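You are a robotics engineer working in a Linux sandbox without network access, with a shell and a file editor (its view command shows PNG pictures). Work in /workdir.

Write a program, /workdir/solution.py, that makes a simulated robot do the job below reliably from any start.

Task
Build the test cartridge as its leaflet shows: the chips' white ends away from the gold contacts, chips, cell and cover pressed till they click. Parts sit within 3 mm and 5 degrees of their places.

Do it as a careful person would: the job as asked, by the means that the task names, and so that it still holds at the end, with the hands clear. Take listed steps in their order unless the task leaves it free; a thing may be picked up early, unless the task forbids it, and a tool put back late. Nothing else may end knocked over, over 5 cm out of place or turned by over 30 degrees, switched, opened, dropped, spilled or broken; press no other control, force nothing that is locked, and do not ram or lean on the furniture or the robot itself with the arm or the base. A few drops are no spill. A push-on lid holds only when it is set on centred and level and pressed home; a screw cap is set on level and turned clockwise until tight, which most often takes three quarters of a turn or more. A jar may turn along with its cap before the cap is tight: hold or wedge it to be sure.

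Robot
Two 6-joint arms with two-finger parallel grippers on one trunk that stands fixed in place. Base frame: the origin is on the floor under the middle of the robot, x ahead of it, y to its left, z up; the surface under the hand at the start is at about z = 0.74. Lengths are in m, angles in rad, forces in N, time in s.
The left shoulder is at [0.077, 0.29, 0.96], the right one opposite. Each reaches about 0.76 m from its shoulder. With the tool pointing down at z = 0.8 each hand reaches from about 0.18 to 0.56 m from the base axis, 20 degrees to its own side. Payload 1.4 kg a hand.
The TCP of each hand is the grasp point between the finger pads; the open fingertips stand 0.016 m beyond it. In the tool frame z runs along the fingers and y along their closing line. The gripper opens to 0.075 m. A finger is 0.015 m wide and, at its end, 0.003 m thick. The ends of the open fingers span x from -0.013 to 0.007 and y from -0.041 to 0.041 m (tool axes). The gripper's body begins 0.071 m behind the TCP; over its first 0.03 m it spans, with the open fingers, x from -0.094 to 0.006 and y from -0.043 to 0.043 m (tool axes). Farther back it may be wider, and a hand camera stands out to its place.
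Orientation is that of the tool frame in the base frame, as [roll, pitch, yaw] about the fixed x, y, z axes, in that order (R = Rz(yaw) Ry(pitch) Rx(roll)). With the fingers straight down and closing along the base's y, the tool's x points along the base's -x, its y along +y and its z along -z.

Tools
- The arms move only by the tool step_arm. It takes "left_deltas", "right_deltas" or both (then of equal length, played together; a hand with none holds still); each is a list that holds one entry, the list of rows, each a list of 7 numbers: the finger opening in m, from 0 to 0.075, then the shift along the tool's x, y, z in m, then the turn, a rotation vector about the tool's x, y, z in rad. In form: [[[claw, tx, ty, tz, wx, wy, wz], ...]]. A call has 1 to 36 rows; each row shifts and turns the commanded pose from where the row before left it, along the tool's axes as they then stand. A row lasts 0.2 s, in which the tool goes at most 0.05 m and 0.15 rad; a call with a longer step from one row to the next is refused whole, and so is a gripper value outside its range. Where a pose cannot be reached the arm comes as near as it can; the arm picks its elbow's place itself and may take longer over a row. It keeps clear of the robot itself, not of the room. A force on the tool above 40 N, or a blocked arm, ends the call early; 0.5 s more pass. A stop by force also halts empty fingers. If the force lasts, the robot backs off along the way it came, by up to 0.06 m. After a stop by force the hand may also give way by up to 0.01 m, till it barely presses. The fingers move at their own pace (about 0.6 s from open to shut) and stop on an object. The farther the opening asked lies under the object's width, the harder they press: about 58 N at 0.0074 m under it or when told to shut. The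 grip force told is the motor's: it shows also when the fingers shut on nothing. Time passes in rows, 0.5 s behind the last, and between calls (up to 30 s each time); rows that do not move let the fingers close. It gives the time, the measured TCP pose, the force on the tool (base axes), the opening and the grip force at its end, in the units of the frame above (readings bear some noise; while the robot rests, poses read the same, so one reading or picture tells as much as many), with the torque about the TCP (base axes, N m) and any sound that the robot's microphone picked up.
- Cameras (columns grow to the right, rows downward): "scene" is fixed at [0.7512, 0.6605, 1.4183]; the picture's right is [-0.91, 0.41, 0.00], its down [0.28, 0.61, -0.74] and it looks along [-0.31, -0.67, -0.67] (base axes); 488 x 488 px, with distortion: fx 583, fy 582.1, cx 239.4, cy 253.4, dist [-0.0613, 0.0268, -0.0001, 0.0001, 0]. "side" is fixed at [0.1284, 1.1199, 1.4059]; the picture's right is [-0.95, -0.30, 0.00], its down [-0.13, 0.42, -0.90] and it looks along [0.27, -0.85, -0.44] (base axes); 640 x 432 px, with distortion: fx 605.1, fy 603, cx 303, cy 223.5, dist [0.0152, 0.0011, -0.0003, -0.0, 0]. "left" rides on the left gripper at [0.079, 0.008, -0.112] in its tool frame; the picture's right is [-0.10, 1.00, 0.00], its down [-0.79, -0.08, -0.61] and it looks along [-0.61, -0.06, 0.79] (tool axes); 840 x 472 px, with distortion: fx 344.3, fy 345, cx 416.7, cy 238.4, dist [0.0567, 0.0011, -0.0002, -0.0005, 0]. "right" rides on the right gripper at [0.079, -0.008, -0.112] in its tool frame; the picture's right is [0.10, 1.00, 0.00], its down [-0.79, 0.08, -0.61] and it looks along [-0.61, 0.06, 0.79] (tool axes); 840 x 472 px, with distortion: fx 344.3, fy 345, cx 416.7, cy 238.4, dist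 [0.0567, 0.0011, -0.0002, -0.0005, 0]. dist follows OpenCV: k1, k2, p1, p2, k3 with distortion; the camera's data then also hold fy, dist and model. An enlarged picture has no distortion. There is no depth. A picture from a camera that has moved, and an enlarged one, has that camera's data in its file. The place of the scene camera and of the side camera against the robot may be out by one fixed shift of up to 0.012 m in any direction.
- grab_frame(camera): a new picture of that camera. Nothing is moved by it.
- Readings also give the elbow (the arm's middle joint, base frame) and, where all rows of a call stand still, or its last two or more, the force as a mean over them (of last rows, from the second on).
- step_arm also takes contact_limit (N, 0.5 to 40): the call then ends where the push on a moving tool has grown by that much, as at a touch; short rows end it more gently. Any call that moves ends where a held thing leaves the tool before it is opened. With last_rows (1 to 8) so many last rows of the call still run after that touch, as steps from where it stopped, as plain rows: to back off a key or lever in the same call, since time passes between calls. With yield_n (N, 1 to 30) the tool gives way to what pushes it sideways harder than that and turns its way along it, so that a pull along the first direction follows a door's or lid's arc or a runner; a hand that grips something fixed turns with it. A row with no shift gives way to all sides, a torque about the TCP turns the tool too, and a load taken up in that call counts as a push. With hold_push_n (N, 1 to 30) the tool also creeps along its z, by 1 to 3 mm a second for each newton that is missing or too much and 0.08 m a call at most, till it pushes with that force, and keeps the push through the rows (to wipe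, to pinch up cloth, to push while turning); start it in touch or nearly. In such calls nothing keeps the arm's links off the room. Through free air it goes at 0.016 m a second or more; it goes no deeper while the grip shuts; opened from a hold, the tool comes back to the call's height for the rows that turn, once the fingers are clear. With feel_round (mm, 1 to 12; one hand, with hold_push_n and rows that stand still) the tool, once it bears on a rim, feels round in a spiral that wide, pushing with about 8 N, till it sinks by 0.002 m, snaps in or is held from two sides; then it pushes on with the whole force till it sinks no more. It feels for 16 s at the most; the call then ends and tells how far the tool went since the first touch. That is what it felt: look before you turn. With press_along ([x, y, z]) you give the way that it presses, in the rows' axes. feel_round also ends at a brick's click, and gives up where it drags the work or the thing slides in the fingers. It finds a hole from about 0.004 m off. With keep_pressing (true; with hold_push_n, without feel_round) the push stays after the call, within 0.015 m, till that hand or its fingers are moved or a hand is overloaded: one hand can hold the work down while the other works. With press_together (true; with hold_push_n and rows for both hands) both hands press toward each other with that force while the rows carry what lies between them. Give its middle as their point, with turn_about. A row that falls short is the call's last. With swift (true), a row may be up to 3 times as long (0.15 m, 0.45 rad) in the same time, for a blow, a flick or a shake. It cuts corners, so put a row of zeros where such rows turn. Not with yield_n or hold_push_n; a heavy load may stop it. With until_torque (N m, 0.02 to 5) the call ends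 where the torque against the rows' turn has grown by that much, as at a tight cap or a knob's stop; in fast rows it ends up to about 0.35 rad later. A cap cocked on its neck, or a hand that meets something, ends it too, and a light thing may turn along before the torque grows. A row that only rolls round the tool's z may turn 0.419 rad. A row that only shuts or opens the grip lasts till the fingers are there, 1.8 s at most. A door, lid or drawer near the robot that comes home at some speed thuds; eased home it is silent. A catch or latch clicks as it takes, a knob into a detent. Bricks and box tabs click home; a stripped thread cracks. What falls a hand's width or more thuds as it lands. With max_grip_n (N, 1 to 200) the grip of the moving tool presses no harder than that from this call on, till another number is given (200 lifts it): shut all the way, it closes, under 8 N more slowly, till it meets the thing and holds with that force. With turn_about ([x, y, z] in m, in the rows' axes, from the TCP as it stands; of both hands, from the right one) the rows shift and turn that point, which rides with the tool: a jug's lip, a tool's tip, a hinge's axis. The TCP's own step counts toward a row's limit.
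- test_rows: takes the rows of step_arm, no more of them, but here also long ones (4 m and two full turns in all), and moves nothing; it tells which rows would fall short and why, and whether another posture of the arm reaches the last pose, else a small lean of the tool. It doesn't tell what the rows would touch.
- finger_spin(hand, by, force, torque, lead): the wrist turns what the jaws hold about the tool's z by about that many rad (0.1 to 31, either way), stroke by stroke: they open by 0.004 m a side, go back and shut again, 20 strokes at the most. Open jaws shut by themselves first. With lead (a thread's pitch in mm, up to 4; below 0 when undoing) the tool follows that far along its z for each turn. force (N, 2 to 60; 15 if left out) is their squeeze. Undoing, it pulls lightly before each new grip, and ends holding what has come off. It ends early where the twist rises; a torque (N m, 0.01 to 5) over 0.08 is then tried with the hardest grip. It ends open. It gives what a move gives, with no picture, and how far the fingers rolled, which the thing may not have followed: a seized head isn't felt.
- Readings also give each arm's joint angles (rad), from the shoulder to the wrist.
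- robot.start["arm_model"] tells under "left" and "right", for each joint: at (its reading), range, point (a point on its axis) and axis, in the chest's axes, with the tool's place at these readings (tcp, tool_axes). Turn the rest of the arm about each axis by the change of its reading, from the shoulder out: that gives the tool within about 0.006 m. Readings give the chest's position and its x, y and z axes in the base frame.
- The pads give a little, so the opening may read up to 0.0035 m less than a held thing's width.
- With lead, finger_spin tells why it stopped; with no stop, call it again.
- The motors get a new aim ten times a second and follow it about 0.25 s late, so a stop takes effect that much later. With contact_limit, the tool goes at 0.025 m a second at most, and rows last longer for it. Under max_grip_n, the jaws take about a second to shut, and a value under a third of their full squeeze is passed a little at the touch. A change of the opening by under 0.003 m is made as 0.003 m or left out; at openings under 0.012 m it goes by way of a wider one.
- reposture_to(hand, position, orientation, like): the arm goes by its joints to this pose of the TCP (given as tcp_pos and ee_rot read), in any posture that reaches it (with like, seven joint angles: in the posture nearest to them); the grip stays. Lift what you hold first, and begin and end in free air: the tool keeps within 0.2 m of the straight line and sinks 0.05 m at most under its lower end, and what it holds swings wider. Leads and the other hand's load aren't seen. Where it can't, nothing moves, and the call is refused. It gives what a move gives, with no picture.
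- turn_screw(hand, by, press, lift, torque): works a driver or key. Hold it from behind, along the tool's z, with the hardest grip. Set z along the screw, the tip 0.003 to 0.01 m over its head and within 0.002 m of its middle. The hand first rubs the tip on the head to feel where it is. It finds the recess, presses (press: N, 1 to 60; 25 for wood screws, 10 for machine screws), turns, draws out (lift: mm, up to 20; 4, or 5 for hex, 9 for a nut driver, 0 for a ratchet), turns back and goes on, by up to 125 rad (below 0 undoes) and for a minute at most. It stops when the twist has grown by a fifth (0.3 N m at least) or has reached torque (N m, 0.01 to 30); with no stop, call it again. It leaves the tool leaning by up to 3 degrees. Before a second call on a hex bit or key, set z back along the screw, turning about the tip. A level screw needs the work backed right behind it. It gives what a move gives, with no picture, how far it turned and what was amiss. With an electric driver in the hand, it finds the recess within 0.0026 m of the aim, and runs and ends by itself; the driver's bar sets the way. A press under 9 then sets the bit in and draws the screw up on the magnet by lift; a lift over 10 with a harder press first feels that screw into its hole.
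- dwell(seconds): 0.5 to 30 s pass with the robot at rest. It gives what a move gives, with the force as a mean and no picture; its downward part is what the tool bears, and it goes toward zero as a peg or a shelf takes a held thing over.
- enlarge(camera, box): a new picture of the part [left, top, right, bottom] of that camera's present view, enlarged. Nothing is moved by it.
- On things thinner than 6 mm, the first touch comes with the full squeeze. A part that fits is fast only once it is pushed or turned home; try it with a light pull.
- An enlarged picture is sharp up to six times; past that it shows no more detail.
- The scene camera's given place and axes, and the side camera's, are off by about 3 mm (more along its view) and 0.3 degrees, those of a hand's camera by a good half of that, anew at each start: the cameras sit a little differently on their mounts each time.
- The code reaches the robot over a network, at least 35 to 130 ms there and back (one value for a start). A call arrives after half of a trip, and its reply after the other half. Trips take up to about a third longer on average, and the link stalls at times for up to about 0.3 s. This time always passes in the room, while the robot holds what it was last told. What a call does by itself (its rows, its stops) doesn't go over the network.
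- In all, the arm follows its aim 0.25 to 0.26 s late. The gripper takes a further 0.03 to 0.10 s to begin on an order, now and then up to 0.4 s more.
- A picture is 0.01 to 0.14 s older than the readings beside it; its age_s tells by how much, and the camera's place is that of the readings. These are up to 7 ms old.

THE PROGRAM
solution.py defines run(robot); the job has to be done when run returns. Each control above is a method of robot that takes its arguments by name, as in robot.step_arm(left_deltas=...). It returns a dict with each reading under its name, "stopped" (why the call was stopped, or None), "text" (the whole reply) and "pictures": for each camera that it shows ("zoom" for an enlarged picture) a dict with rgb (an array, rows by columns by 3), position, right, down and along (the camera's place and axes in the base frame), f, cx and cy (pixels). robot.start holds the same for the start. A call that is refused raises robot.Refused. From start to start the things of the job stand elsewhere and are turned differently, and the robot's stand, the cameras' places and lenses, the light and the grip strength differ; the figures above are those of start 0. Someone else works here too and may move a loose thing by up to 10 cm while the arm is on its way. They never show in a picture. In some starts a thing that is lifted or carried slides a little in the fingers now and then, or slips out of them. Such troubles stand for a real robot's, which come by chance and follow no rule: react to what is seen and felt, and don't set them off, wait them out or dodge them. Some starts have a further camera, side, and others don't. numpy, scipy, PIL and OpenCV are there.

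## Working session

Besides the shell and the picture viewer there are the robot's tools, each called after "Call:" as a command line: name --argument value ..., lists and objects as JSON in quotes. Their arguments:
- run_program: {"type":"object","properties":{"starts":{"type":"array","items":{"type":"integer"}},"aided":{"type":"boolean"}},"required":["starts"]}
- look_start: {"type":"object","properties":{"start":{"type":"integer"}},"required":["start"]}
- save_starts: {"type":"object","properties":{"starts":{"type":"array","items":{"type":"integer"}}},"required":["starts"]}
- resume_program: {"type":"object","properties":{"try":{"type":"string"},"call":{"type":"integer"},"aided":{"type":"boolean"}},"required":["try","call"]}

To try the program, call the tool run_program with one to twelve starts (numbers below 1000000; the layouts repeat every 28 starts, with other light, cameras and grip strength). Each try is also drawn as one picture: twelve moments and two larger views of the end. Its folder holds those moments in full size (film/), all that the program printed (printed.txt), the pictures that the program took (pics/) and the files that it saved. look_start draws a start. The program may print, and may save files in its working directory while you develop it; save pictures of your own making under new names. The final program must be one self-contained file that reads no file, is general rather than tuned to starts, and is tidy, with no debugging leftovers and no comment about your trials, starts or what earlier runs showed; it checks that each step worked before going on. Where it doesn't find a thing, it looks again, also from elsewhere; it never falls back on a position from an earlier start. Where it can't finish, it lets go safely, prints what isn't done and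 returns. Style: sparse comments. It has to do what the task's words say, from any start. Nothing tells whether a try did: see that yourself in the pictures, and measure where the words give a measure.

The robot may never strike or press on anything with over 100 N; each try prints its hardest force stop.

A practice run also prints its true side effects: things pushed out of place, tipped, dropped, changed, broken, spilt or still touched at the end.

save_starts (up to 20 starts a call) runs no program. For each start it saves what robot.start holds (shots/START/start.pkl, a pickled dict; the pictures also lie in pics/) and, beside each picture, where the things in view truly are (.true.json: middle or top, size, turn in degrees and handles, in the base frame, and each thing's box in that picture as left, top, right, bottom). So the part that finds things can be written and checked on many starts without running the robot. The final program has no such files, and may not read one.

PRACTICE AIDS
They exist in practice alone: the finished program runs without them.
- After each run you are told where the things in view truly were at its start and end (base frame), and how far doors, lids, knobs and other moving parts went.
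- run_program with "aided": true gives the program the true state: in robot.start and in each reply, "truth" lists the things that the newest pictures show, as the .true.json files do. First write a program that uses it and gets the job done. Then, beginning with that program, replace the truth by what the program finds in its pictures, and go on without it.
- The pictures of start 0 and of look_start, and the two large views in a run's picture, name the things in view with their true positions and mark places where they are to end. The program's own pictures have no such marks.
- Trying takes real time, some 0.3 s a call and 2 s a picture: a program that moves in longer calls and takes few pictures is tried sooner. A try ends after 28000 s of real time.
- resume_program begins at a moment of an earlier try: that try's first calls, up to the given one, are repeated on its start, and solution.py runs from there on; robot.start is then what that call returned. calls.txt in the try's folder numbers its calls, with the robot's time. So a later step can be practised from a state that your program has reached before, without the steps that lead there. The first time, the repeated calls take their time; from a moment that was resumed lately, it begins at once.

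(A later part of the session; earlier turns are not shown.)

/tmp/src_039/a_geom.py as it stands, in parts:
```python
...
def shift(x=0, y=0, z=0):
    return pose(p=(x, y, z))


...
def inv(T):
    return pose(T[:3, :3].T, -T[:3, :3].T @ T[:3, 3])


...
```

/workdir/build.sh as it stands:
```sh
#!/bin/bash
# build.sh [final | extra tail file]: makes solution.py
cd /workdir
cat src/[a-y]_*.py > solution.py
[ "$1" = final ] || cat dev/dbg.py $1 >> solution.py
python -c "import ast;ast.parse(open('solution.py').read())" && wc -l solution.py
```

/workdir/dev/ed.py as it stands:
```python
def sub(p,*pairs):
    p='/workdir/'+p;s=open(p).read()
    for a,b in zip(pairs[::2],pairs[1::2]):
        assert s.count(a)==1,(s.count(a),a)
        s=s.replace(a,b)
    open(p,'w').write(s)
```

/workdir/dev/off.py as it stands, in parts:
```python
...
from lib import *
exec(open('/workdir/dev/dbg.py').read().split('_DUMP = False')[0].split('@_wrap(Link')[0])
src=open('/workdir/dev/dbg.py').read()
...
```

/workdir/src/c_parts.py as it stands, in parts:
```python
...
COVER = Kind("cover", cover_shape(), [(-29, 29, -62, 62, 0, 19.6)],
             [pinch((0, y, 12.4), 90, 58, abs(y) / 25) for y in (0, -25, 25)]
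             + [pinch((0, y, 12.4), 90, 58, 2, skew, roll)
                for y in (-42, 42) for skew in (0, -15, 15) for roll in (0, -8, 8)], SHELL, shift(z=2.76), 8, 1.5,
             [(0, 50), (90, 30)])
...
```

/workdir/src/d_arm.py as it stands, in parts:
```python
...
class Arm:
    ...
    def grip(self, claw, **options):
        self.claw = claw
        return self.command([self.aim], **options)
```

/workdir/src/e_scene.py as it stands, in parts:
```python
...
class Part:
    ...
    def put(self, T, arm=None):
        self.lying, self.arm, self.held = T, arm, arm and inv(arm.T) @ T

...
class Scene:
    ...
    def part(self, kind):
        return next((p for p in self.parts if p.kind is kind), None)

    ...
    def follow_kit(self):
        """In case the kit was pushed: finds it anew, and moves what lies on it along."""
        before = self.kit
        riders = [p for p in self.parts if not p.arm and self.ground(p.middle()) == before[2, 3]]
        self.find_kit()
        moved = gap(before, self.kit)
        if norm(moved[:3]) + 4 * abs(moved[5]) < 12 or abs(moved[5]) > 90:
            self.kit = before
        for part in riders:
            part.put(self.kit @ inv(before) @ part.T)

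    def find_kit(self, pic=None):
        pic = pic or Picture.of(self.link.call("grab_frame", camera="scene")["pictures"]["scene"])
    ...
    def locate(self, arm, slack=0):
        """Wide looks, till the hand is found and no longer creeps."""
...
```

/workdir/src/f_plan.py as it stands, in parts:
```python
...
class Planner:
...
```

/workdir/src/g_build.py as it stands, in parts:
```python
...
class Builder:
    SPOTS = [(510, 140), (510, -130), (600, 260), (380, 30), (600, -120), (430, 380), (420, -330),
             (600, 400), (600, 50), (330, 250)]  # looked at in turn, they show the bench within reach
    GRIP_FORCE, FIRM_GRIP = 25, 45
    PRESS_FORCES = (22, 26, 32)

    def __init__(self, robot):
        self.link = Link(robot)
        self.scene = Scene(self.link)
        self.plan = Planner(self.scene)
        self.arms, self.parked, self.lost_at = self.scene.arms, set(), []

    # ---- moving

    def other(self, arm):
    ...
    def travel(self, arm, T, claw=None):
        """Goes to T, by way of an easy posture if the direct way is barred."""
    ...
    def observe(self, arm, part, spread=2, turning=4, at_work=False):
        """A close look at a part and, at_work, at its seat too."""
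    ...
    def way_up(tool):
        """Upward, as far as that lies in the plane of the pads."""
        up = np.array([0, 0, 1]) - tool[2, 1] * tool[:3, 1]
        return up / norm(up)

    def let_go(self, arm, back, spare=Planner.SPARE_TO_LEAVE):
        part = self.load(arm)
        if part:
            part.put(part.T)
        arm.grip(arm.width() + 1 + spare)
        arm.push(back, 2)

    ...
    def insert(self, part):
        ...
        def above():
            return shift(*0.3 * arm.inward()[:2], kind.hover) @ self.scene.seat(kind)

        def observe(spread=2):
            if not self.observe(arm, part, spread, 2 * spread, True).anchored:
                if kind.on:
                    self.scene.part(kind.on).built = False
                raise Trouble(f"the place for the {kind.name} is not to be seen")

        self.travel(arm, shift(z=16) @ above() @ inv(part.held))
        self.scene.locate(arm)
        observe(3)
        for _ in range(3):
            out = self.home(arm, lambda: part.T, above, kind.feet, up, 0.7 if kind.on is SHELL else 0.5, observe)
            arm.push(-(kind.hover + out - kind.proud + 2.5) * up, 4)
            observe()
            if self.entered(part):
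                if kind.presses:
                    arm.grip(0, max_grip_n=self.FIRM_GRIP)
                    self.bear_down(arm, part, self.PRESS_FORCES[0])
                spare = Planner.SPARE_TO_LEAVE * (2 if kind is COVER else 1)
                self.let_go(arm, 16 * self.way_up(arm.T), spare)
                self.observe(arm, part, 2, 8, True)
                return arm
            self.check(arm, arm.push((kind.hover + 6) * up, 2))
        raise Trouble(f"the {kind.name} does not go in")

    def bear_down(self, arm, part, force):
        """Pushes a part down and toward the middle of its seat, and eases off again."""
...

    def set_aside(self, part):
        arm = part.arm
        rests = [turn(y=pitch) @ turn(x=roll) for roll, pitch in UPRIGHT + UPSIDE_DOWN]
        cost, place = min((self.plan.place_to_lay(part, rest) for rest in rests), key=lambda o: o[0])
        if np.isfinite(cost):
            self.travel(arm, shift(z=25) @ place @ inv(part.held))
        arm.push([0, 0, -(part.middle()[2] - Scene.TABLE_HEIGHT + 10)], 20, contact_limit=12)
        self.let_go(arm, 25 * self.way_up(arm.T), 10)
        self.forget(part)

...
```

```bash
cd /workdir && cat > /tmp/e.py <<'E'
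import sys; sys.path.insert(0,'/workdir/dev')
from ed import sub
sub('src/g_build.py',
'''        self.travel(arm, shift(z=16) @ above() @ inv(part.held))
        self.scene.locate(arm)
        observe(3)
''','''        for _ in range(2):
            self.travel(arm, shift(z=16) @ above() @ inv(part.held))
            if self.scene.locate(arm).anchored or not self.scene.follow_kit():
                break
        observe(3)
''',
'''                if kind.presses:
                    arm.grip(0, max_grip_n=self.FIRM_GRIP)
                    self.bear_down(arm, part, self.PRESS_FORCES[0])
                spare = Planner.SPARE_TO_LEAVE * (2 if kind is COVER else 1)
                self.let_go(arm, 16 * self.way_up(arm.T), spare)
''','''                if kind.presses:
                    arm.grip(0, max_grip_n=self.FIRM_GRIP)
                    self.bear_down(arm, part, self.COVER_FORCE if kind is COVER else self.PRESS_FORCES[0])
                spare = Planner.SPARE_TO_LEAVE * (2 if kind is COVER else 1)
                self.let_go(arm, 16 * self.way_up(arm.T), spare)
''',
'''    PRESS_FORCES = (22, 26, 32)
''','''    PRESS_FORCES = (22, 26, 32)
    COVER_FORCE = 12  # pushed harder in the grip, the cover would tip the cartridge in its jig
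''',
'''    def set_aside(self, part):
        arm = part.arm
''','''    def set_aside(self, part):
        arm = part.arm
        self.scene.follow_kit()
''')
sub('src/e_scene.py',
'''        """In case the kit was pushed: finds it anew, and moves what lies on it along."""''',
'''        """Whether the kit was pushed. If so, what lies on it is taken to have gone along."""''',
'''            part.put(self.kit @ inv(before) @ part.T)
''','''            part.put(self.kit @ inv(before) @ part.T)
        return self.kit is not before
''')
E
python /tmp/e.py && ./build.sh && sed -n 135,336p src/b_vision.py
```

```text
2317 solution.py
        self.Q, self.body = Q[keep], body[keep]
        self.weight = np.concatenate([s.weights for s, _ in bodies])[keep]
        self.shiny = np.append(np.concatenate([s.shiny for s, _ in bodies])[keep], False)
        light = np.where(self.shiny[:-1], 0.8, 0.66 + 0.34 * np.clip(n[keep] @ pic.T[2, :3], -0.3, 1))
        colours = np.concatenate([s.colours for s, _ in bodies])[keep] * light[:, None]
        self.colours = np.vstack([colours, self.BACKDROP]).astype(np.float32)
        top = np.where(behind, 0, np.ceil(uv[..., 1].min(1)))[keep]
        bottom = np.where(behind, pic.h, np.floor(uv[..., 1].max(1)))[keep]
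        far *= np.concatenate([s.setback for s, _ in bodies])
        self.ids, self.nearness = self.fill(n[keep] / far[keep, None], top, bottom)
        self.rgb = self.colours[self.ids]

    def fill(self, planes, top, bottom):
        pic = self.pic
        top = np.clip(top, 0, pic.h).astype(int)
        bottom = np.clip(bottom, -1, pic.h - 1).astype(int)
        quad, v = spread(np.maximum(bottom - top + 1, 0))
        v = v + top[quad]
        y = (v - pic.cy) / pic.fy
        sides = np.cross(self.Q, np.roll(self.Q, -1, 1))[quad]
        a, b = sides[..., 0], sides[..., 1] * y[:, None] + sides[..., 2]
        x = -b / np.where(np.abs(a) < 1e-12, 1e-12, a) * pic.fx + pic.cx
        real = np.abs(sides).sum(-1) > 1e-9
        left = np.ceil(np.where(real & (a <= -1e-12), x, 0).max(1).clip(0, pic.w)).astype(int)
        right = np.where(real & (a > -1e-12), x, pic.w).min(1).clip(-1, pic.w - 1)
        row, u = spread(np.maximum(np.floor(right).astype(int) - left + 1, 0))
        plane = planes[quad]
        start = plane[:, 0] * (left - pic.cx) / pic.fx + plane[:, 1] * y + plane[:, 2]
        near = start[row] + (plane[:, 0] / pic.fx)[row] * u
        at = (v * pic.w + left)[row] + u
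        nearest = np.zeros(pic.h * pic.w)
        np.maximum.at(nearest, at, near)
        won = near >= nearest[at]
        ids = np.full(pic.h * pic.w, -1)
        ids[at[won]] = quad[row[won]]
        return ids.reshape(pic.h, pic.w), nearest.reshape(pic.h, pic.w)

    def shows(self, count):
        """Where the first count bodies are seen."""
        return np.append(self.body < count, False)[self.ids]

    def hands(self, border):
        """One over the depth of the hands at and round each pixel; 0 away from them."""
        near = np.where(np.append(self.weight == 0, False)[self.ids], self.nearness, 0)
        return cv2.dilate(near.astype("f4"), np.ones((2 * border + 1,) * 2))

    def outline(self, count, step):
        """Points along the visible edges of the first count bodies."""
        pic = self.pic
        quads = np.flatnonzero((self.body < count) & (self.weight > 0.01))
        quad, corner = np.repeat(quads, 4), np.tile(np.arange(4), len(quads))
        A, B = self.Q[quad, corner], self.Q[quad, (corner + 1) % 4]
        t0, t1 = np.zeros(len(A)), np.ones(len(A))
        for wall in ([pic.fx, 0, pic.cx - 4], [-pic.fx, 0, pic.w - 5 - pic.cx],
                     [0, pic.fy, pic.cy - 4], [0, -pic.fy, pic.h - 5 - pic.cy]):
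            a, b = A @ wall, B @ wall
            t = a / np.where(np.abs(a - b) < 1e-9, 1e-9, a - b)
            t0 = np.where(a < 0, np.where(b < 0, 2, np.maximum(t0, t)), t0)
            t1 = np.where(b < 0, np.minimum(t1, t), t1)
        A, B = A + (B - A) * t0[:, None], A + (B - A) * t1[:, None]
        along = pic.pixels(B) - pic.pixels(A)
        length = np.where(t1 > t0, np.linalg.norm(along, axis=1), 0)
        counts = np.where(length > 1.5, np.ceil(np.minimum(length / step, 60)), 0).astype(int)
        edge, k = spread(counts)
        s = (k + 0.5) / counts[edge]
        s = s * A[edge, 2] / (s * A[edge, 2] + (1 - s) * B[edge, 2])
        C = A[edge] + (B - A)[edge] * s[:, None]
        normal = along[edge][:, ::-1] * [-1, 1] / length[edge, None]
        uv = pic.pixels(C)
        inner, outer = (self.ids[tuple(np.rint(uv + d * normal).astype(int).T[::-1])]
                        for d in (-0.9, 0.9))
        contrast = np.abs(self.colours[inner] - self.colours[outer]).max(1)
        ok = (inner == quad[edge]) & (contrast > 12)
        either_way = (self.shiny[inner] | self.shiny[outer]) & (self.colours[outer].max(1) > 40) \
            & (self.colours[inner].max(1) > 40)
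        weight = self.weight[quad[edge]] * np.minimum(1, 0.3 + length[edge] / step) / (1 + either_way)
        return dict(C=C[ok], uv=uv[ok], normal=normal[ok], either_way=either_way[ok], weight=weight[ok])


def profiles(image, uv, normal, reach):
    """The change of colour across edges, from -reach to reach pixels off them."""
    at = (uv[:, None] + normal[:, None] * np.arange(-reach - 1, reach + 2)[:, None]).astype("f4")
    line = cv2.remap(image, at[..., 0], at[..., 1], cv2.INTER_LINEAR,
                     borderMode=cv2.BORDER_REPLICATE)
    return line[:, 2:] - line[:, :-2]


def match_edges(pic, moving, others, reach, step=9):
    """For points on the moving bodies' edges: how like the picture is at each offset."""
    drawing = Drawing(pic, moving + others)
    e = drawing.outline(len(moving), step)
    ok = drawing.hands(4)[tuple(np.rint(e["uv"]).astype(int).T[::-1])] * e["C"][:, 2] < 1
    e = {k: v[ok] for k, v in e.items()}
    if ok.sum() < 4:
        return None
    window = np.exp(-0.5 * (np.arange(-4, 5) / 2.2) ** 2).astype("f4")
    model = profiles(cv2.GaussianBlur(drawing.rgb, (0, 0), 1.1), e["uv"], e["normal"], 4)
    seen = profiles(cv2.GaussianBlur(pic.rgb.astype("f4"), (0, 0), 0.8), e["uv"], e["normal"],
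                    reach + 4)
    slide = np.lib.stride_tricks.sliding_window_view
    strength = np.einsum("nkc,k->n", model ** 2, window)[:, None] + 1e-3
    common = np.einsum("ndck,nkc->nd", slide(seen, 9, 1), model * window[:, None])
    energy = slide((seen ** 2).sum(2), 9, 1) @ window
    common[e["either_way"]] = np.abs(common[e["either_way"]])
    e["like"] = common / np.sqrt(strength * (energy + 0.03 * strength + 150))
    e["P"] = apply(pic.T, e["C"])
    (x, y, z), (nu, nv) = e["C"].T, e["normal"].T * [[pic.fx], [pic.fy]]
    e["pull"] = np.c_[nu / z, nv / z, -(nu * x + nv * y) / z ** 2] @ pic.T[:3, :3].T
    return e


def best_offsets(like, guess, width):
    """The best match near each guessed offset, between pixels, and how good it is."""
    reach = like.shape[1] // 2
    near = np.exp(-0.5 * ((np.arange(-reach, reach + 1) - guess[:, None]) / width) ** 2)
    peak = np.zeros(like.shape, bool)
    peak[:, 1:-1] = (like[:, 1:-1] >= like[:, :-2]) & (like[:, 1:-1] > like[:, 2:])
    merit = np.where(peak, np.maximum(like, 0) ** 2 * near, 0)
    rows, k = np.arange(len(like)), merit.argmax(1).clip(1, 2 * reach - 1)
    a, b, c = like[rows, k - 1], like[rows, k], like[rows, k + 1]
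    offset = k - reach + (0.5 * (a - c) / np.minimum(a - 2 * b + c, -1e-6)).clip(-0.6, 0.6)
    return offset, np.where(merit[rows, k] > 1e-4, b, 0)


class Fit:
    """A pose T found in pictures. score: the share of its edges that are there."""

    def __init__(self, T, score=0.0, points=0, cov=None):
        self.T, self.score, self.points = T, score, points
        self.cov = np.eye(6) * 1e4 if cov is None else cov

    def sure(self, score=0.5, points=25):
        return self.score >= score and self.points >= points


def variance(xy, z, lean, yaw):
    return np.diag(np.array([xy, xy, z, lean, lean, yaw], float) ** 2)


def fit_pose(pics, parts, T, cov, others, radii, prior=None):
    """Moves rigidly joined parts, each (shape, pose in T), till their edges lie on the pictures'.

    cov is the spread of the pose about prior (T if left out), radii the search width per round.
    """
    prior = T if prior is None else prior
    stiffness, rng = np.linalg.inv(cov), np.random.default_rng(0)
    reach, fit = 12, Fit(T)
    for radius in radii:
        moving = [(s, T @ at) for s, at in parts]
        corners = np.concatenate([apply(at, s.quads.reshape(-1, 3)) for s, at in moving])
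        found = []
        for pic in pics:
            C = apply(inv(pic.T), corners)
            size = pic.fx / max(60, norm(T[:3, 3] - pic.T[:3, 3]))
            scale = min(1, (reach - 1) / (radius * size))
            uv, border = pic.pixels(C), (reach + 6) / scale
            if C[:, 2].min() < 5:
                uv = np.array([[0, 0], [pic.w, pic.h]])
            part = pic.cut(uv.min(0) - border, uv.max(0) + border, scale)
            e = part and match_edges(part, moving, others, reach)
            if e:
                found.append(e)
        if not found:
            fit = Fit(T)
            continue
        P, pull, like, weight = (np.concatenate([e[k] for e in found])
                                 for k in ("P", "pull", "like", "weight"))
        J = np.c_[pull, np.cross(P - T[:3, 3], pull) * DEG]
        to_prior = gap(T, prior)
        d = coarse_step(J, like, weight, stiffness, to_prior, radius, rng)
        for width in (2.0, 1.5, 1.0, 1.0):
            offset, good = best_offsets(like, J @ d, width * 1.5)
            w = weight * (good.clip(0.4, 1) - 0.4) / 0.6 / (1 + ((offset - J @ d) / width) ** 2) ** 2
            trust = 3 * min(1, 150 / max(w.sum(), 1))
            H = trust * (J.T * w) @ J + stiffness
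            d = np.linalg.solve(H, trust * (J.T * w) @ offset + stiffness @ to_prior)
        T = nudged(T, d)
        hit = (good.clip(0.4, 0.8) - 0.4) / 0.4 * np.exp(-0.5 * ((offset - J @ d) / 1.5) ** 2)
        fit = Fit(T, (hit * weight).sum() / weight.sum(), int((hit > 0.5).sum()), np.linalg.inv(H))
    return fit


def coarse_step(J, like, weight, stiffness, to_prior, radius, rng):
    """Searches at random for the nudge that puts most edges on a match."""
    pick = rng.permutation(len(J))[:400]
    J, like, weight = J[pick], np.maximum(like[pick], 0) ** 2, weight[pick] / weight[pick].sum()
    reach, rows = like.shape[1] // 2, np.arange(len(J))
    widest = min(reach, 1.5 * radius * np.median(np.linalg.norm(J[:, :3], axis=1)))
    cov = np.linalg.inv(stiffness + (J.T * weight) @ J / (0.35 * widest) ** 2)
    root = np.linalg.cholesky(cov)
    seeds = np.zeros((1, 6))
    for size, blur in ((1, 1.6), (0.45, 1.1), (0.2, 0.7), (0.1, 0.5)):
        table = np.pad(cv2.GaussianBlur(like, (9, 1), blur), ((0, 0), (1, 1)))
        tries = seeds[rng.integers(len(seeds), size=500)] + size * rng.normal(size=(500, 6)) @ root.T
        tries = np.vstack([seeds, tries])
        k = np.rint(tries @ J.T).clip(-reach - 1, reach + 1).astype(int) + reach + 1
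        off = tries - to_prior
        merit = table[rows, k] @ weight - 0.002 * ((off @ stiffness) * off).sum(1)
        seeds = tries[np.argsort(-merit)[:12]]
    return seeds[0]
```

Call:
run_program --starts '[76,77,78,79,80,81,82,83,84,85,86,87]'

```text
start 76: the program ran to its end; ended at 487 s after 418 calls; force stops 0; side effects: none; picture: runs/049_start76/film.png
truly, at the start (base frame, m): cartridge board middle [0.573, 0.105, 0.767], turned -90.0 degrees; program chip middle [0.444, 0.041, 0.756], turned -164.0 degrees; picture chip middle [0.535, 0.011, 0.756], turned 106.0 degrees; memory chip middle [0.436, 0.143, 0.756], turned -34.0 degrees; logic chip middle [0.48, -0.205, 0.763], turned -90.0 degrees; coin cell middle [0.48, -0.275, 0.763], turned -90.0 degrees; cartridge cover middle [0.563, -0.223, 0.761], turned -74.0 degrees; cartridge bottom shell middle [0.51, -0.08, 0.757], turned -90.0 degrees; cartridge kit board middle [0.525, -0.08, 0.751], turned -90.0 degrees
truly, at the end (base frame, m): cartridge board middle [0.511, -0.08, 0.762], turned -90.0 degrees; program chip middle [0.515, -0.035, 0.765], turned -90.0 degrees; picture chip middle [0.515, -0.058, 0.765], turned -90.0 degrees; memory chip middle [0.515, -0.081, 0.765], turned -91.0 degrees; logic chip middle [0.515, -0.099, 0.765], turned -90.0 degrees; coin cell middle [0.517, -0.122, 0.765], turned -90.0 degrees; cartridge cover middle [0.511, -0.08, 0.764], turned -90.0 degrees; cartridge bottom shell middle [0.511, -0.08, 0.757], turned -90.0 degrees
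[418] The cartridge is built.

start 77: the program ran to its end; ended at 424 s after 353 calls; force stops 0; side effects: none; picture: runs/049_start77/film.png
truly, at the start (base frame, m): cartridge board middle [0.523, 0.205, 0.767], turned -90.0 degrees; program chip middle [0.345, 0.176, 0.745], turned 153.0 degrees; picture chip middle [0.45, 0.18, 0.756], turned -80.0 degrees; memory chip middle [0.394, 0.076, 0.756], turned 103.0 degrees; logic chip middle [0.43, -0.105, 0.763], turned -90.0 degrees; coin cell middle [0.43, -0.175, 0.763], turned -90.0 degrees; cartridge cover middle [0.523, -0.165, 0.761], turned -90.0 degrees
truly, at the end (base frame, m): cartridge board middle [0.46, 0.019, 0.762], turned -90.0 degrees; program chip middle [0.464, 0.064, 0.765], turned -90.0 degrees; picture chip middle [0.464, 0.041, 0.765], turned -90.0 degrees; memory chip middle [0.464, 0.018, 0.765], turned -90.0 degrees; logic chip middle [0.464, 0.0, 0.765], turned -90.0 degrees; coin cell middle [0.466, -0.023, 0.765], turned -91.0 degrees; cartridge cover middle [0.46, 0.02, 0.764], turned -90.0 degrees
[319] Trouble: the cover is not where it was
[353] The cartridge is built.

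start 78: the program ran to its end; ended at 481 s after 349 calls; force stops 0; side effects: none; picture: runs/049_start78/film.png
truly, at the start (base frame, m): cartridge board middle [0.573, 0.255, 0.767], turned -90.0 degrees; program chip middle [0.529, 0.379, 0.745], turned -86.0 degrees; picture chip middle [0.438, 0.075, 0.756], turned -73.0 degrees; memory chip middle [0.652, 0.279, 0.745], turned 131.0 degrees; logic chip middle [0.48, -0.055, 0.763], turned -90.0 degrees; coin cell middle [0.48, -0.125, 0.763], turned -90.0 degrees; cartridge cover middle [0.593, -0.127, 0.761], turned -113.0 degrees
truly, at the end (base frame, m): cartridge board middle [0.51, 0.069, 0.762], turned -90.0 degrees; program chip middle [0.514, 0.114, 0.765], turned -90.0 degrees; picture chip middle [0.514, 0.091, 0.765], turned -90.0 degrees; memory chip middle [0.514, 0.068, 0.765], turned -90.0 degrees; logic chip middle [0.514, 0.05, 0.765], turned -90.0 degrees; coin cell middle [0.516, 0.027, 0.765], turned -90.0 degrees; cartridge cover middle [0.51, 0.07, 0.764], turned -90.0 degrees
[349] The cartridge is built.

start 79: the program ran to its end; ended at 444 s after 351 calls; force stops 0; side effects: none; picture: runs/049_start79/film.png
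truly, at the start (base frame, m): cartridge board middle [0.573, 0.105, 0.767], turned -90.0 degrees; program chip middle [0.398, -0.076, 0.745], turned -161.0 degrees; picture chip middle [0.427, 0.08, 0.756], turned 105.0 degrees; memory chip middle [0.44, -0.165, 0.756], turned 121.0 degrees; logic chip middle [0.48, -0.205, 0.763], turned -90.0 degrees; coin cell middle [0.48, -0.275, 0.763], turned -90.0 degrees; cartridge cover middle [0.578, -0.291, 0.761], turned 93.0 degrees
truly, at the end (base frame, m): cartridge board middle [0.51, -0.079, 0.763], turned -89.0 degrees; program chip middle [0.514, -0.034, 0.765], turned -89.0 degrees; picture chip middle [0.514, -0.057, 0.766], turned -89.0 degrees; memory chip middle [0.514, -0.08, 0.766], turned -89.0 degrees; logic chip middle [0.515, -0.099, 0.767], turned -90.0 degrees; coin cell middle [0.517, -0.121, 0.767], turned -89.0 degrees; cartridge cover middle [0.511, -0.079, 0.765], turned -89.0 degrees; cartridge bottom shell middle [0.511, -0.08, 0.759], turned -89.0 degrees
[351] The cartridge is built.

start 80: the program ran to its end; ended at 405 s after 335 calls; force stops 0; side effects: none; picture: runs/049_start80/film.png
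truly, at the start (base frame, m): cartridge board middle [0.573, 0.105, 0.767], turned -90.0 degrees; program chip middle [0.44, -0.058, 0.756], turned -61.0 degrees; picture chip middle [0.396, 0.152, 0.745], turned -150.0 degrees; memory chip middle [0.417, -0.116, 0.752], turned -81.0 degrees; logic chip middle [0.48, -0.205, 0.763], turned -90.0 degrees; coin cell middle [0.48, -0.275, 0.763], turned -90.0 degrees; cartridge cover middle [0.6, -0.176, 0.761], turned -97.0 degrees; cartridge bottom shell middle [0.51, -0.08, 0.757], turned -90.0 degrees; cartridge kit board middle [0.525, -0.08, 0.751], turned -90.0 degrees; cartridge leaflet middle [0.765, -0.08, 0.873], turned -90.0 degrees
truly, at the end (base frame, m): cartridge board middle [0.51, -0.08, 0.762], turned -90.0 degrees; program chip middle [0.515, -0.035, 0.765], turned -90.0 degrees; picture chip middle [0.515, -0.058, 0.765], turned -90.0 degrees; memory chip middle [0.514, -0.081, 0.765], turned -91.0 degrees; logic chip middle [0.514, -0.1, 0.765], turned -90.0 degrees; coin cell middle [0.516, -0.122, 0.765], turned -90.0 degrees; cartridge cover middle [0.51, -0.08, 0.764], turned -90.0 degrees
[335] The cartridge is built.

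start 81: the program ran to its end; ended at 387 s after 325 calls; force stops 0; side effects: none; picture: runs/049_start81/film.png
truly, at the start (base frame, m): cartridge board middle [0.573, 0.205, 0.767], turned -90.0 degrees; program chip middle [0.437, 0.223, 0.756], turned 115.0 degrees; picture chip middle [0.5, 0.296, 0.756], turned -136.0 degrees; memory chip middle [0.437, 0.008, 0.756], turned 153.0 degrees; logic chip middle [0.48, -0.105, 0.763], turned -90.0 degrees; coin cell middle [0.48, -0.175, 0.763], turned -90.0 degrees; cartridge cover middle [0.581, -0.107, 0.761], turned 169.0 degrees
truly, at the end (base frame, m): cartridge board middle [0.511, 0.02, 0.762], turned -90.0 degrees; program chip middle [0.515, 0.065, 0.765], turned -90.0 degrees; picture chip middle [0.516, 0.042, 0.765], turned -90.0 degrees; memory chip middle [0.516, 0.019, 0.765], turned -90.0 degrees; logic chip middle [0.515, 0.0, 0.765], turned -90.0 degrees; coin cell middle [0.517, -0.022, 0.765], turned -90.0 degrees; cartridge cover middle [0.511, 0.02, 0.764], turned -90.0 degrees
[325] The cartridge is built.

start 82: the program ran to its end; ended at 387 s after 310 calls; force stops 0; side effects: none; picture: runs/049_start82/film.png
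truly, at the start (base frame, m): cartridge board middle [0.523, 0.205, 0.767], turned -90.0 degrees; program chip middle [0.386, 0.09, 0.756], turned -151.0 degrees; picture chip middle [0.609, 0.282, 0.745], turned 46.0 degrees; memory chip middle [0.465, 0.115, 0.756], turned 77.0 degrees; logic chip middle [0.43, -0.105, 0.763], turned -90.0 degrees; coin cell middle [0.43, -0.175, 0.763], turned -90.0 degrees; cartridge cover middle [0.525, -0.109, 0.761], turned -21.0 degrees; cartridge bottom shell middle [0.46, 0.02, 0.757], turned -90.0 degrees; cartridge kit board middle [0.475, 0.02, 0.751], turned -90.0 degrees
truly, at the end (base frame, m): cartridge board middle [0.46, 0.02, 0.762], turned -90.0 degrees; program chip middle [0.465, 0.065, 0.766], turned -90.0 degrees; picture chip middle [0.464, 0.042, 0.766], turned -90.0 degrees; memory chip middle [0.465, 0.019, 0.765], turned -90.0 degrees; logic chip middle [0.465, 0.0, 0.766], turned -90.0 degrees; coin cell middle [0.466, -0.022, 0.765], turned -90.0 degrees; cartridge cover middle [0.46, 0.02, 0.764], turned -90.0 degrees
[310] The cartridge is built.

start 83: the program ran to its end; ended at 534 s after 439 calls; force stops 0; side effects: none; picture: runs/049_start83/film.png
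truly, at the start (base frame, m): cartridge board middle [0.573, 0.205, 0.767], turned -90.0 degrees; program chip middle [0.42, 0.068, 0.754], turned -118.0 degrees; picture chip middle [0.439, -0.058, 0.756], turned 140.0 degrees; memory chip middle [0.45, 0.15, 0.756], turned -170.0 degrees; logic chip middle [0.48, -0.105, 0.763], turned -90.0 degrees; coin cell middle [0.48, -0.175, 0.763], turned -90.0 degrees; cartridge cover middle [0.587, -0.181, 0.761], turned 96.0 degrees; cartridge bottom shell middle [0.51, 0.02, 0.757], turned -90.0 degrees; cartridge kit board middle [0.525, 0.02, 0.751], turned -90.0 degrees
truly, at the end (base frame, m): cartridge board middle [0.511, 0.019, 0.762], turned -90.0 degrees; program chip middle [0.515, 0.064, 0.766], turned -90.0 degrees; picture chip middle [0.515, 0.041, 0.765], turned -90.0 degrees; memory chip middle [0.515, 0.018, 0.765], turned -91.0 degrees; logic chip middle [0.515, 0.0, 0.766], turned -90.0 degrees; coin cell middle [0.517, -0.023, 0.765], turned -90.0 degrees; cartridge cover middle [0.511, 0.02, 0.764], turned -90.0 degrees
[397] Trouble: the cover is not where it was
[439] The cartridge is built.

start 84: the program ran to its end; ended at 477 s after 362 calls; force stops 0; side effects: none; picture: runs/049_start84/film.png
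truly, at the start (base frame, m): cartridge board middle [0.573, 0.205, 0.767], turned -90.0 degrees; program chip middle [0.508, 0.334, 0.745], turned 136.0 degrees; picture chip middle [0.398, -0.062, 0.745], turned -159.0 degrees; memory chip middle [0.401, 0.173, 0.745], turned 10.0 degrees; logic chip middle [0.48, -0.105, 0.763], turned -90.0 degrees; coin cell middle [0.48, -0.175, 0.763], turned -90.0 degrees; cartridge cover middle [0.591, -0.155, 0.761], turned -45.0 degrees; cartridge bottom shell middle [0.51, 0.02, 0.757], turned -90.0 degrees; cartridge kit board middle [0.525, 0.02, 0.751], turned -90.0 degrees
truly, at the end (base frame, m): cartridge board middle [0.51, 0.02, 0.762], turned -90.0 degrees; program chip middle [0.514, 0.065, 0.765], turned -90.0 degrees; memory chip middle [0.515, 0.019, 0.765], turned -90.0 degrees; coin cell middle [0.516, -0.022, 0.765], turned -90.0 degrees; cartridge cover middle [0.51, 0.02, 0.764], turned -90.0 degrees
[362] The cartridge is built.

start 85: the program ran to its end; ended at 457 s after 382 calls; force stops 0; side effects: none; picture: runs/049_start85/film.png
truly, at the start (base frame, m): cartridge board middle [0.573, 0.205, 0.767], turned -90.0 degrees; program chip middle [0.396, -0.086, 0.745], turned -179.0 degrees; picture chip middle [0.415, 0.075, 0.752], turned -104.0 degrees; memory chip middle [0.564, 0.287, 0.756], turned -80.0 degrees; logic chip middle [0.48, -0.105, 0.763], turned -90.0 degrees; coin cell middle [0.48, -0.175, 0.763], turned -90.0 degrees; cartridge cover middle [0.59, -0.192, 0.761], turned -130.0 degrees
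truly, at the end (base frame, m): cartridge board middle [0.511, 0.02, 0.762], turned -90.0 degrees; program chip middle [0.515, 0.065, 0.765], turned -90.0 degrees; picture chip middle [0.515, 0.042, 0.765], turned -90.0 degrees; memory chip middle [0.515, 0.019, 0.765], turned -90.0 degrees; logic chip middle [0.515, 0.0, 0.766], turned -90.0 degrees; coin cell middle [0.517, -0.022, 0.765], turned -91.0 degrees; cartridge cover middle [0.511, 0.02, 0.764], turned -90.0 degrees
[382] The cartridge is built.

start 86: the program ran to its end; ended at 483 s after 370 calls; force stops 0; side effects: none; picture: runs/049_start86/film.png
truly, at the start (base frame, m): cartridge board middle [0.573, 0.155, 0.767], turned -90.0 degrees; program chip middle [0.383, 0.184, 0.745], turned 171.0 degrees; picture chip middle [0.431, -0.057, 0.756], turned 38.0 degrees; memory chip middle [0.442, 0.003, 0.756], turned 148.0 degrees; logic chip middle [0.48, -0.155, 0.763], turned -90.0 degrees; coin cell middle [0.48, -0.225, 0.763], turned -90.0 degrees; cartridge cover middle [0.598, -0.049, 0.761], turned 79.0 degrees
truly, at the end (base frame, m): cartridge board middle [0.511, -0.029, 0.762], turned -90.0 degrees; program chip middle [0.515, 0.016, 0.765], turned -90.0 degrees; picture chip middle [0.515, -0.007, 0.765], turned -90.0 degrees; memory chip middle [0.515, -0.03, 0.766], turned -90.0 degrees; logic chip middle [0.515, -0.049, 0.766], turned -90.0 degrees; coin cell middle [0.517, -0.071, 0.765], turned -90.0 degrees; cartridge cover middle [0.511, -0.029, 0.764], turned -90.0 degrees
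[370] The cartridge is built.

start 87: the program ran to its end; ended at 505 s after 369 calls; force stops 0; side effects: none; picture: runs/049_start87/film.png
truly, at the start (base frame, m): cartridge board middle [0.573, 0.255, 0.767], turned -90.0 degrees; program chip middle [0.435, 0.209, 0.756], turned -86.0 degrees; picture chip middle [0.397, 0.015, 0.745], turned 151.0 degrees; memory chip middle [0.527, 0.374, 0.745], turned -35.0 degrees; logic chip middle [0.48, -0.055, 0.763], turned -90.0 degrees; coin cell middle [0.48, -0.125, 0.763], turned -90.0 degrees; cartridge cover middle [0.598, 0.055, 0.761], turned -96.0 degrees
truly, at the end (base frame, m): cartridge board middle [0.51, 0.069, 0.762], turned -90.0 degrees; program chip middle [0.514, 0.114, 0.765], turned -90.0 degrees; picture chip middle [0.515, 0.091, 0.766], turned -90.0 degrees; memory chip middle [0.515, 0.068, 0.765], turned -90.0 degrees; logic chip middle [0.515, 0.05, 0.766], turned -90.0 degrees; coin cell middle [0.516, 0.027, 0.765], turned -90.0 degrees; cartridge cover middle [0.51, 0.07, 0.764], turned -90.0 degrees
[188] Trouble: the memory chip is not where it was
[369] The cartridge is built.
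```

```bash
cd /workdir && grep -E "INSERT|PRESS|snap|misfit" runs/049_start84/log.txt | cut -c1-110; awk '/PICK cover/{s=""} {s=s"\n"$0} END{print s}' runs/049_start79/log.txt | cut -c1-220;  for d in runs/049_*; do echo "$(basename $d) $(awk '/INSERT cover/{s=""} /bear /{s=s" |"$0} /misfit/{m=$0} END{print m s}' $d/log.txt | sed -E 's/ +/ /g; s/\[[0-9]+\] //g; s/grip [0-9]+//g' | cut -c1-250)"; done
```

```text
[ 30] INSERT board [562.2 203.4 777. ] yaw 7 tilt 0 t=44 real=96
[ 41]   misfit [0.5 0.1 0. ] [-0.4  0.   0.1  0.  -0.   0.1]
[ 44] misfit [0.6 0.3 0.1] [-0.4 -0.   0.3  0.1 -0.   0.1]
[ 54] INSERT program chip [497.6 337.1 754.9] yaw -134 tilt 0 t=73 real=157
[ 65]   misfit [0.3 4.7 0.4] [ 0.1 -0.2  4.7 -0.4  0.   0.2]
[ 68]   *** heard: snap
[ 75] misfit [0.4 0.5 0.5] [ 0.3 -0.1  0.5 -0.5 -0.1  0.2]
[105] INSERT picture chip [370.3 -47.2 856.1] yaw 37 tilt 108 t=153 real=287
[125]   misfit [0.7 4.8 0.7] [ 0.7  0.1  4.8 -0.6 -0.4  0.2]
[145] misfit [0.5 4.  1.4] [ 0.5  0.1  4.  -1.3 -0.4 -0.2]
[145] PRESS picture chip [504.5  46.6 763.9] yaw 0 tilt 1 t=200 real=400
[155]   *** heard: snap
[217] INSERT memory chip [370.8  56.2 754.7] yaw -60 tilt 1 t=302 real=545
[228]   misfit [0.3 4.9 0.8] [ 0.3 -0.   4.9 -0.8 -0.1 -0. ]
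[233]   *** heard: snap
[241] misfit [0.6 0.5 0.9] [ 0.6  0.   0.5 -0.1 -0.9 -0.2]
[252] INSERT logic chip [ 469.8 -100.8  772.6] yaw 0 tilt 2 t=346 real=634
[261]   misfit [0.2 4.8 0.7] [-0.  -0.1  4.8 -0.1 -0.7 -0.3]
[264]   *** heard: snap
[270] misfit [0.6 0.1 0.7] [ 0.5  0.   0.1  0.6 -0.3 -0.5]
[286] INSERT coin cell [ 468.6 -170.4  773.8] yaw 1 tilt 2 t=383 real=707
[297]   misfit [0.3 1.2 0.3] [ 0.2 -0.   1.2  0.2 -0.2  0.2]
[300]   *** heard: snap
[307] misfit [0.5 0.6 0.4] [ 0.  -0.4  0.6  0.4 -0.   0.1]
[343] INSERT cover [ 333.9 -153.8  752.9] yaw 30 tilt 0 t=453 real=823
[352]   misfit [0.3 1.9 0.2] [-0.  -0.3  1.9 -0.2 -0.   0.1]
[354]   *** heard: snap
[360] misfit [0.6 0.6 0.1] [-0.5 -0.2  0.6 -0.   0.1  0. ]

[308] PICK cover [ 585.2 -305.1  751.7] yaw -177 tilt 0 t=388 real=722
[310]   look right wide [-3.   2.9 -3.9  0.8  0.2 -0.9] 0.54 32
[312]   look again right wide [-0.3 -1.  -0.1  1.  -0.  -0.2] 0.57 39
[313]   close right w 61.75 [ 584.1 -345.4  775.4] yaw 107 tilt 156
[315]   home 1  [-1.  -0.6  2.4  1.2 -0.3 -0.4] look 0.57
[318]   gripped 57.8 [-0.6 -0.7 -0.9  1.6  0.6 -0.5]
[320]   find cover True [ 1.9 -4.3 -0.6  1.   1.1 -2.3] 0.88 265
[320] INSERT cover [ 574.8 -312.1  762.3] yaw -165 tilt 1 t=402 real=745
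[330]   home 3 [-2.9  0.5  1.6] [0.9 0.8 1.5] [0.1 0.3 0.1 0.2 0.2 0.2] look 0.85
[332]   misfit [0.5 1.6 0.3] [-0.1 -0.1  1.6 -0.3  0.   0.3]
[339]   *** heard: snap
[346]   bear True [-3. -1.  3.] [1. 2. 6.] [-2.  0. 10.] [ 0.  0. 12.] [-1.  1. 14.] [-2.  1. 15.] [-0.  1. 16.] grip 42 [516.5 -59.2 782.8] yaw -88 tilt 155
[349]   find cover True [ 1.2 -3.3  2.6 -4.  -0.4  0.5] 0.91 307
[349] misfit [0.9 2.1 1.7] [ 0.2  0.1  2.1 -1.6  0.2  0.6]
[349] RECOVER t=436 real=823
[351] The cartridge is built.
[351] real 829 {'step_arm': 512, 'enlarge': 165, 'grab_frame': 58} cpu 54
049_start76 misfit [0.7 1.6 0.1] [ 0.2 -0.3 1.6 0. 0. 0.3] |bear False [-1. -0. 4.] [ 3. 4. 11.] [ 2. 3. 16.] [ 0. 3. 22.]  [ 498.9 -119. 778.6] yaw 90 tilt 172 |bear True [-5. -2. 0.] [ 4. 2. 11.] [ 3. 0. 15.] [ 1. 0. 18.] [ 0. -1. 22.]  [498.8 -77. 792.1] yaw 
049_start77 misfit [0.5 0.5 0.1] [-0.3 -0.2 0.5 -0. -0.1 -0.1] |bear True [2. 1. 4.] [ 2. 1. 12.]  [457.5 22.9 782.3] yaw 90 tilt 160
049_start78 misfit [0.7 0.5 0.1] [-0.2 -0.2 0.5 -0. 0.1 0.3] |bear True [ 0. -0. 3.] [ 4. -1. 13.] [ 3. -1. 16.]  [503.4 69. 780.3] yaw -90 tilt 160
049_start79 misfit [0.9 2.1 1.7] [ 0.2 0.1 2.1 -1.6 0.2 0.6] |bear True [-3. -1. 3.] [1. 2. 6.] [-2. 0. 10.] [ 0. 0. 12.] [-1. 1. 14.] [-2. 1. 15.] [-0. 1. 16.]  [516.5 -59.2 782.8] yaw -88 tilt 155
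049_start80 misfit [0.6 1.6 0. ] [ 0.2 -0.4 1.6 -0. 0. 0.1] |bear False [-3. -1. 4.] [-1. 1. 7.] [0. 2. 9.] [ 0. 2. 10.] [1. 5. 9.] [ 1. 5. 12.] [ 1. 8. 12.] [ 3. 10. 15.]  [521.5 -73.2 778.5] yaw -91 tilt 144 |bear True [3. 2. 5.] [ 4. 2. 13.] [ 1. 1. 18.] [ 1.
049_start81 misfit [0.5 0.5 0.1] [ 0.4 0.2 0.5 0.1 0. -0. ] |bear True [-4. -3. 8.] [ 2. 1. 13.] [-3. 1. 13.]  [510.6 17.3 781. ] yaw 90 tilt 149
049_start82 misfit [0.4 0.5 0. ] [ 0.2 0.2 0.5 -0. 0. -0.1] |bear True [-4. -3. 3.] [ 3. 3. 12.] [ 4. 2. 14.]  [457.9 13.9 779.8] yaw 90 tilt 160
049_start83 misfit [0.6 0.7 0.1] [ 0.2 -0.1 0.7 0.1 -0.1 0.3] |bear True [-4. 1. 3.] [ 3. -1. 11.]  [500.7 20.1 780.2] yaw -90 tilt 155
049_start84 misfit [0.6 0.6 0.1] [-0.5 -0.2 0.6 -0. 0.1 0. ] |bear True [-4. 2. 3.] [ 1. -1. 7.]  [500.5 28. 778.8] yaw -90 tilt 155
049_start85 misfit [0.4 0.5 0.1] [ 0.3 0.2 0.5 0.1 -0. 0.1] |bear True [3. 2. 4.] [ 4. 2. 11.] [ 2. 2. 13.] [-1. 1. 14.]  [494.3 10. 780.1] yaw 90 tilt 150
049_start86 misfit [0.4 0.6 0. ] [ 0.3 0.2 0.6 -0. 0. -0. ] |bear True [-4. -2. 2.] [ 4. 2. 11.] [ 4. 2. 13.]  [514.5 -35.7 779.2] yaw 90 tilt 155
049_start87 misfit [0.6 0.4 0.2] [ 0.2 -0.4 0.4 -0. 0.2 0.2] |bear True [-2. 1. 4.] [ 4. -2. 15.] [ 4. -3. 18.]  [507.2 60.9 779.5] yaw -90 tilt 164
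```

```bash
cd /workdir && sed -i 's/    COVER_FORCE = 12  # pushed/    COVER_FORCE = 2  # pushed/' src/g_build.py && ./build.sh
```

```text
2317 solution.py
```

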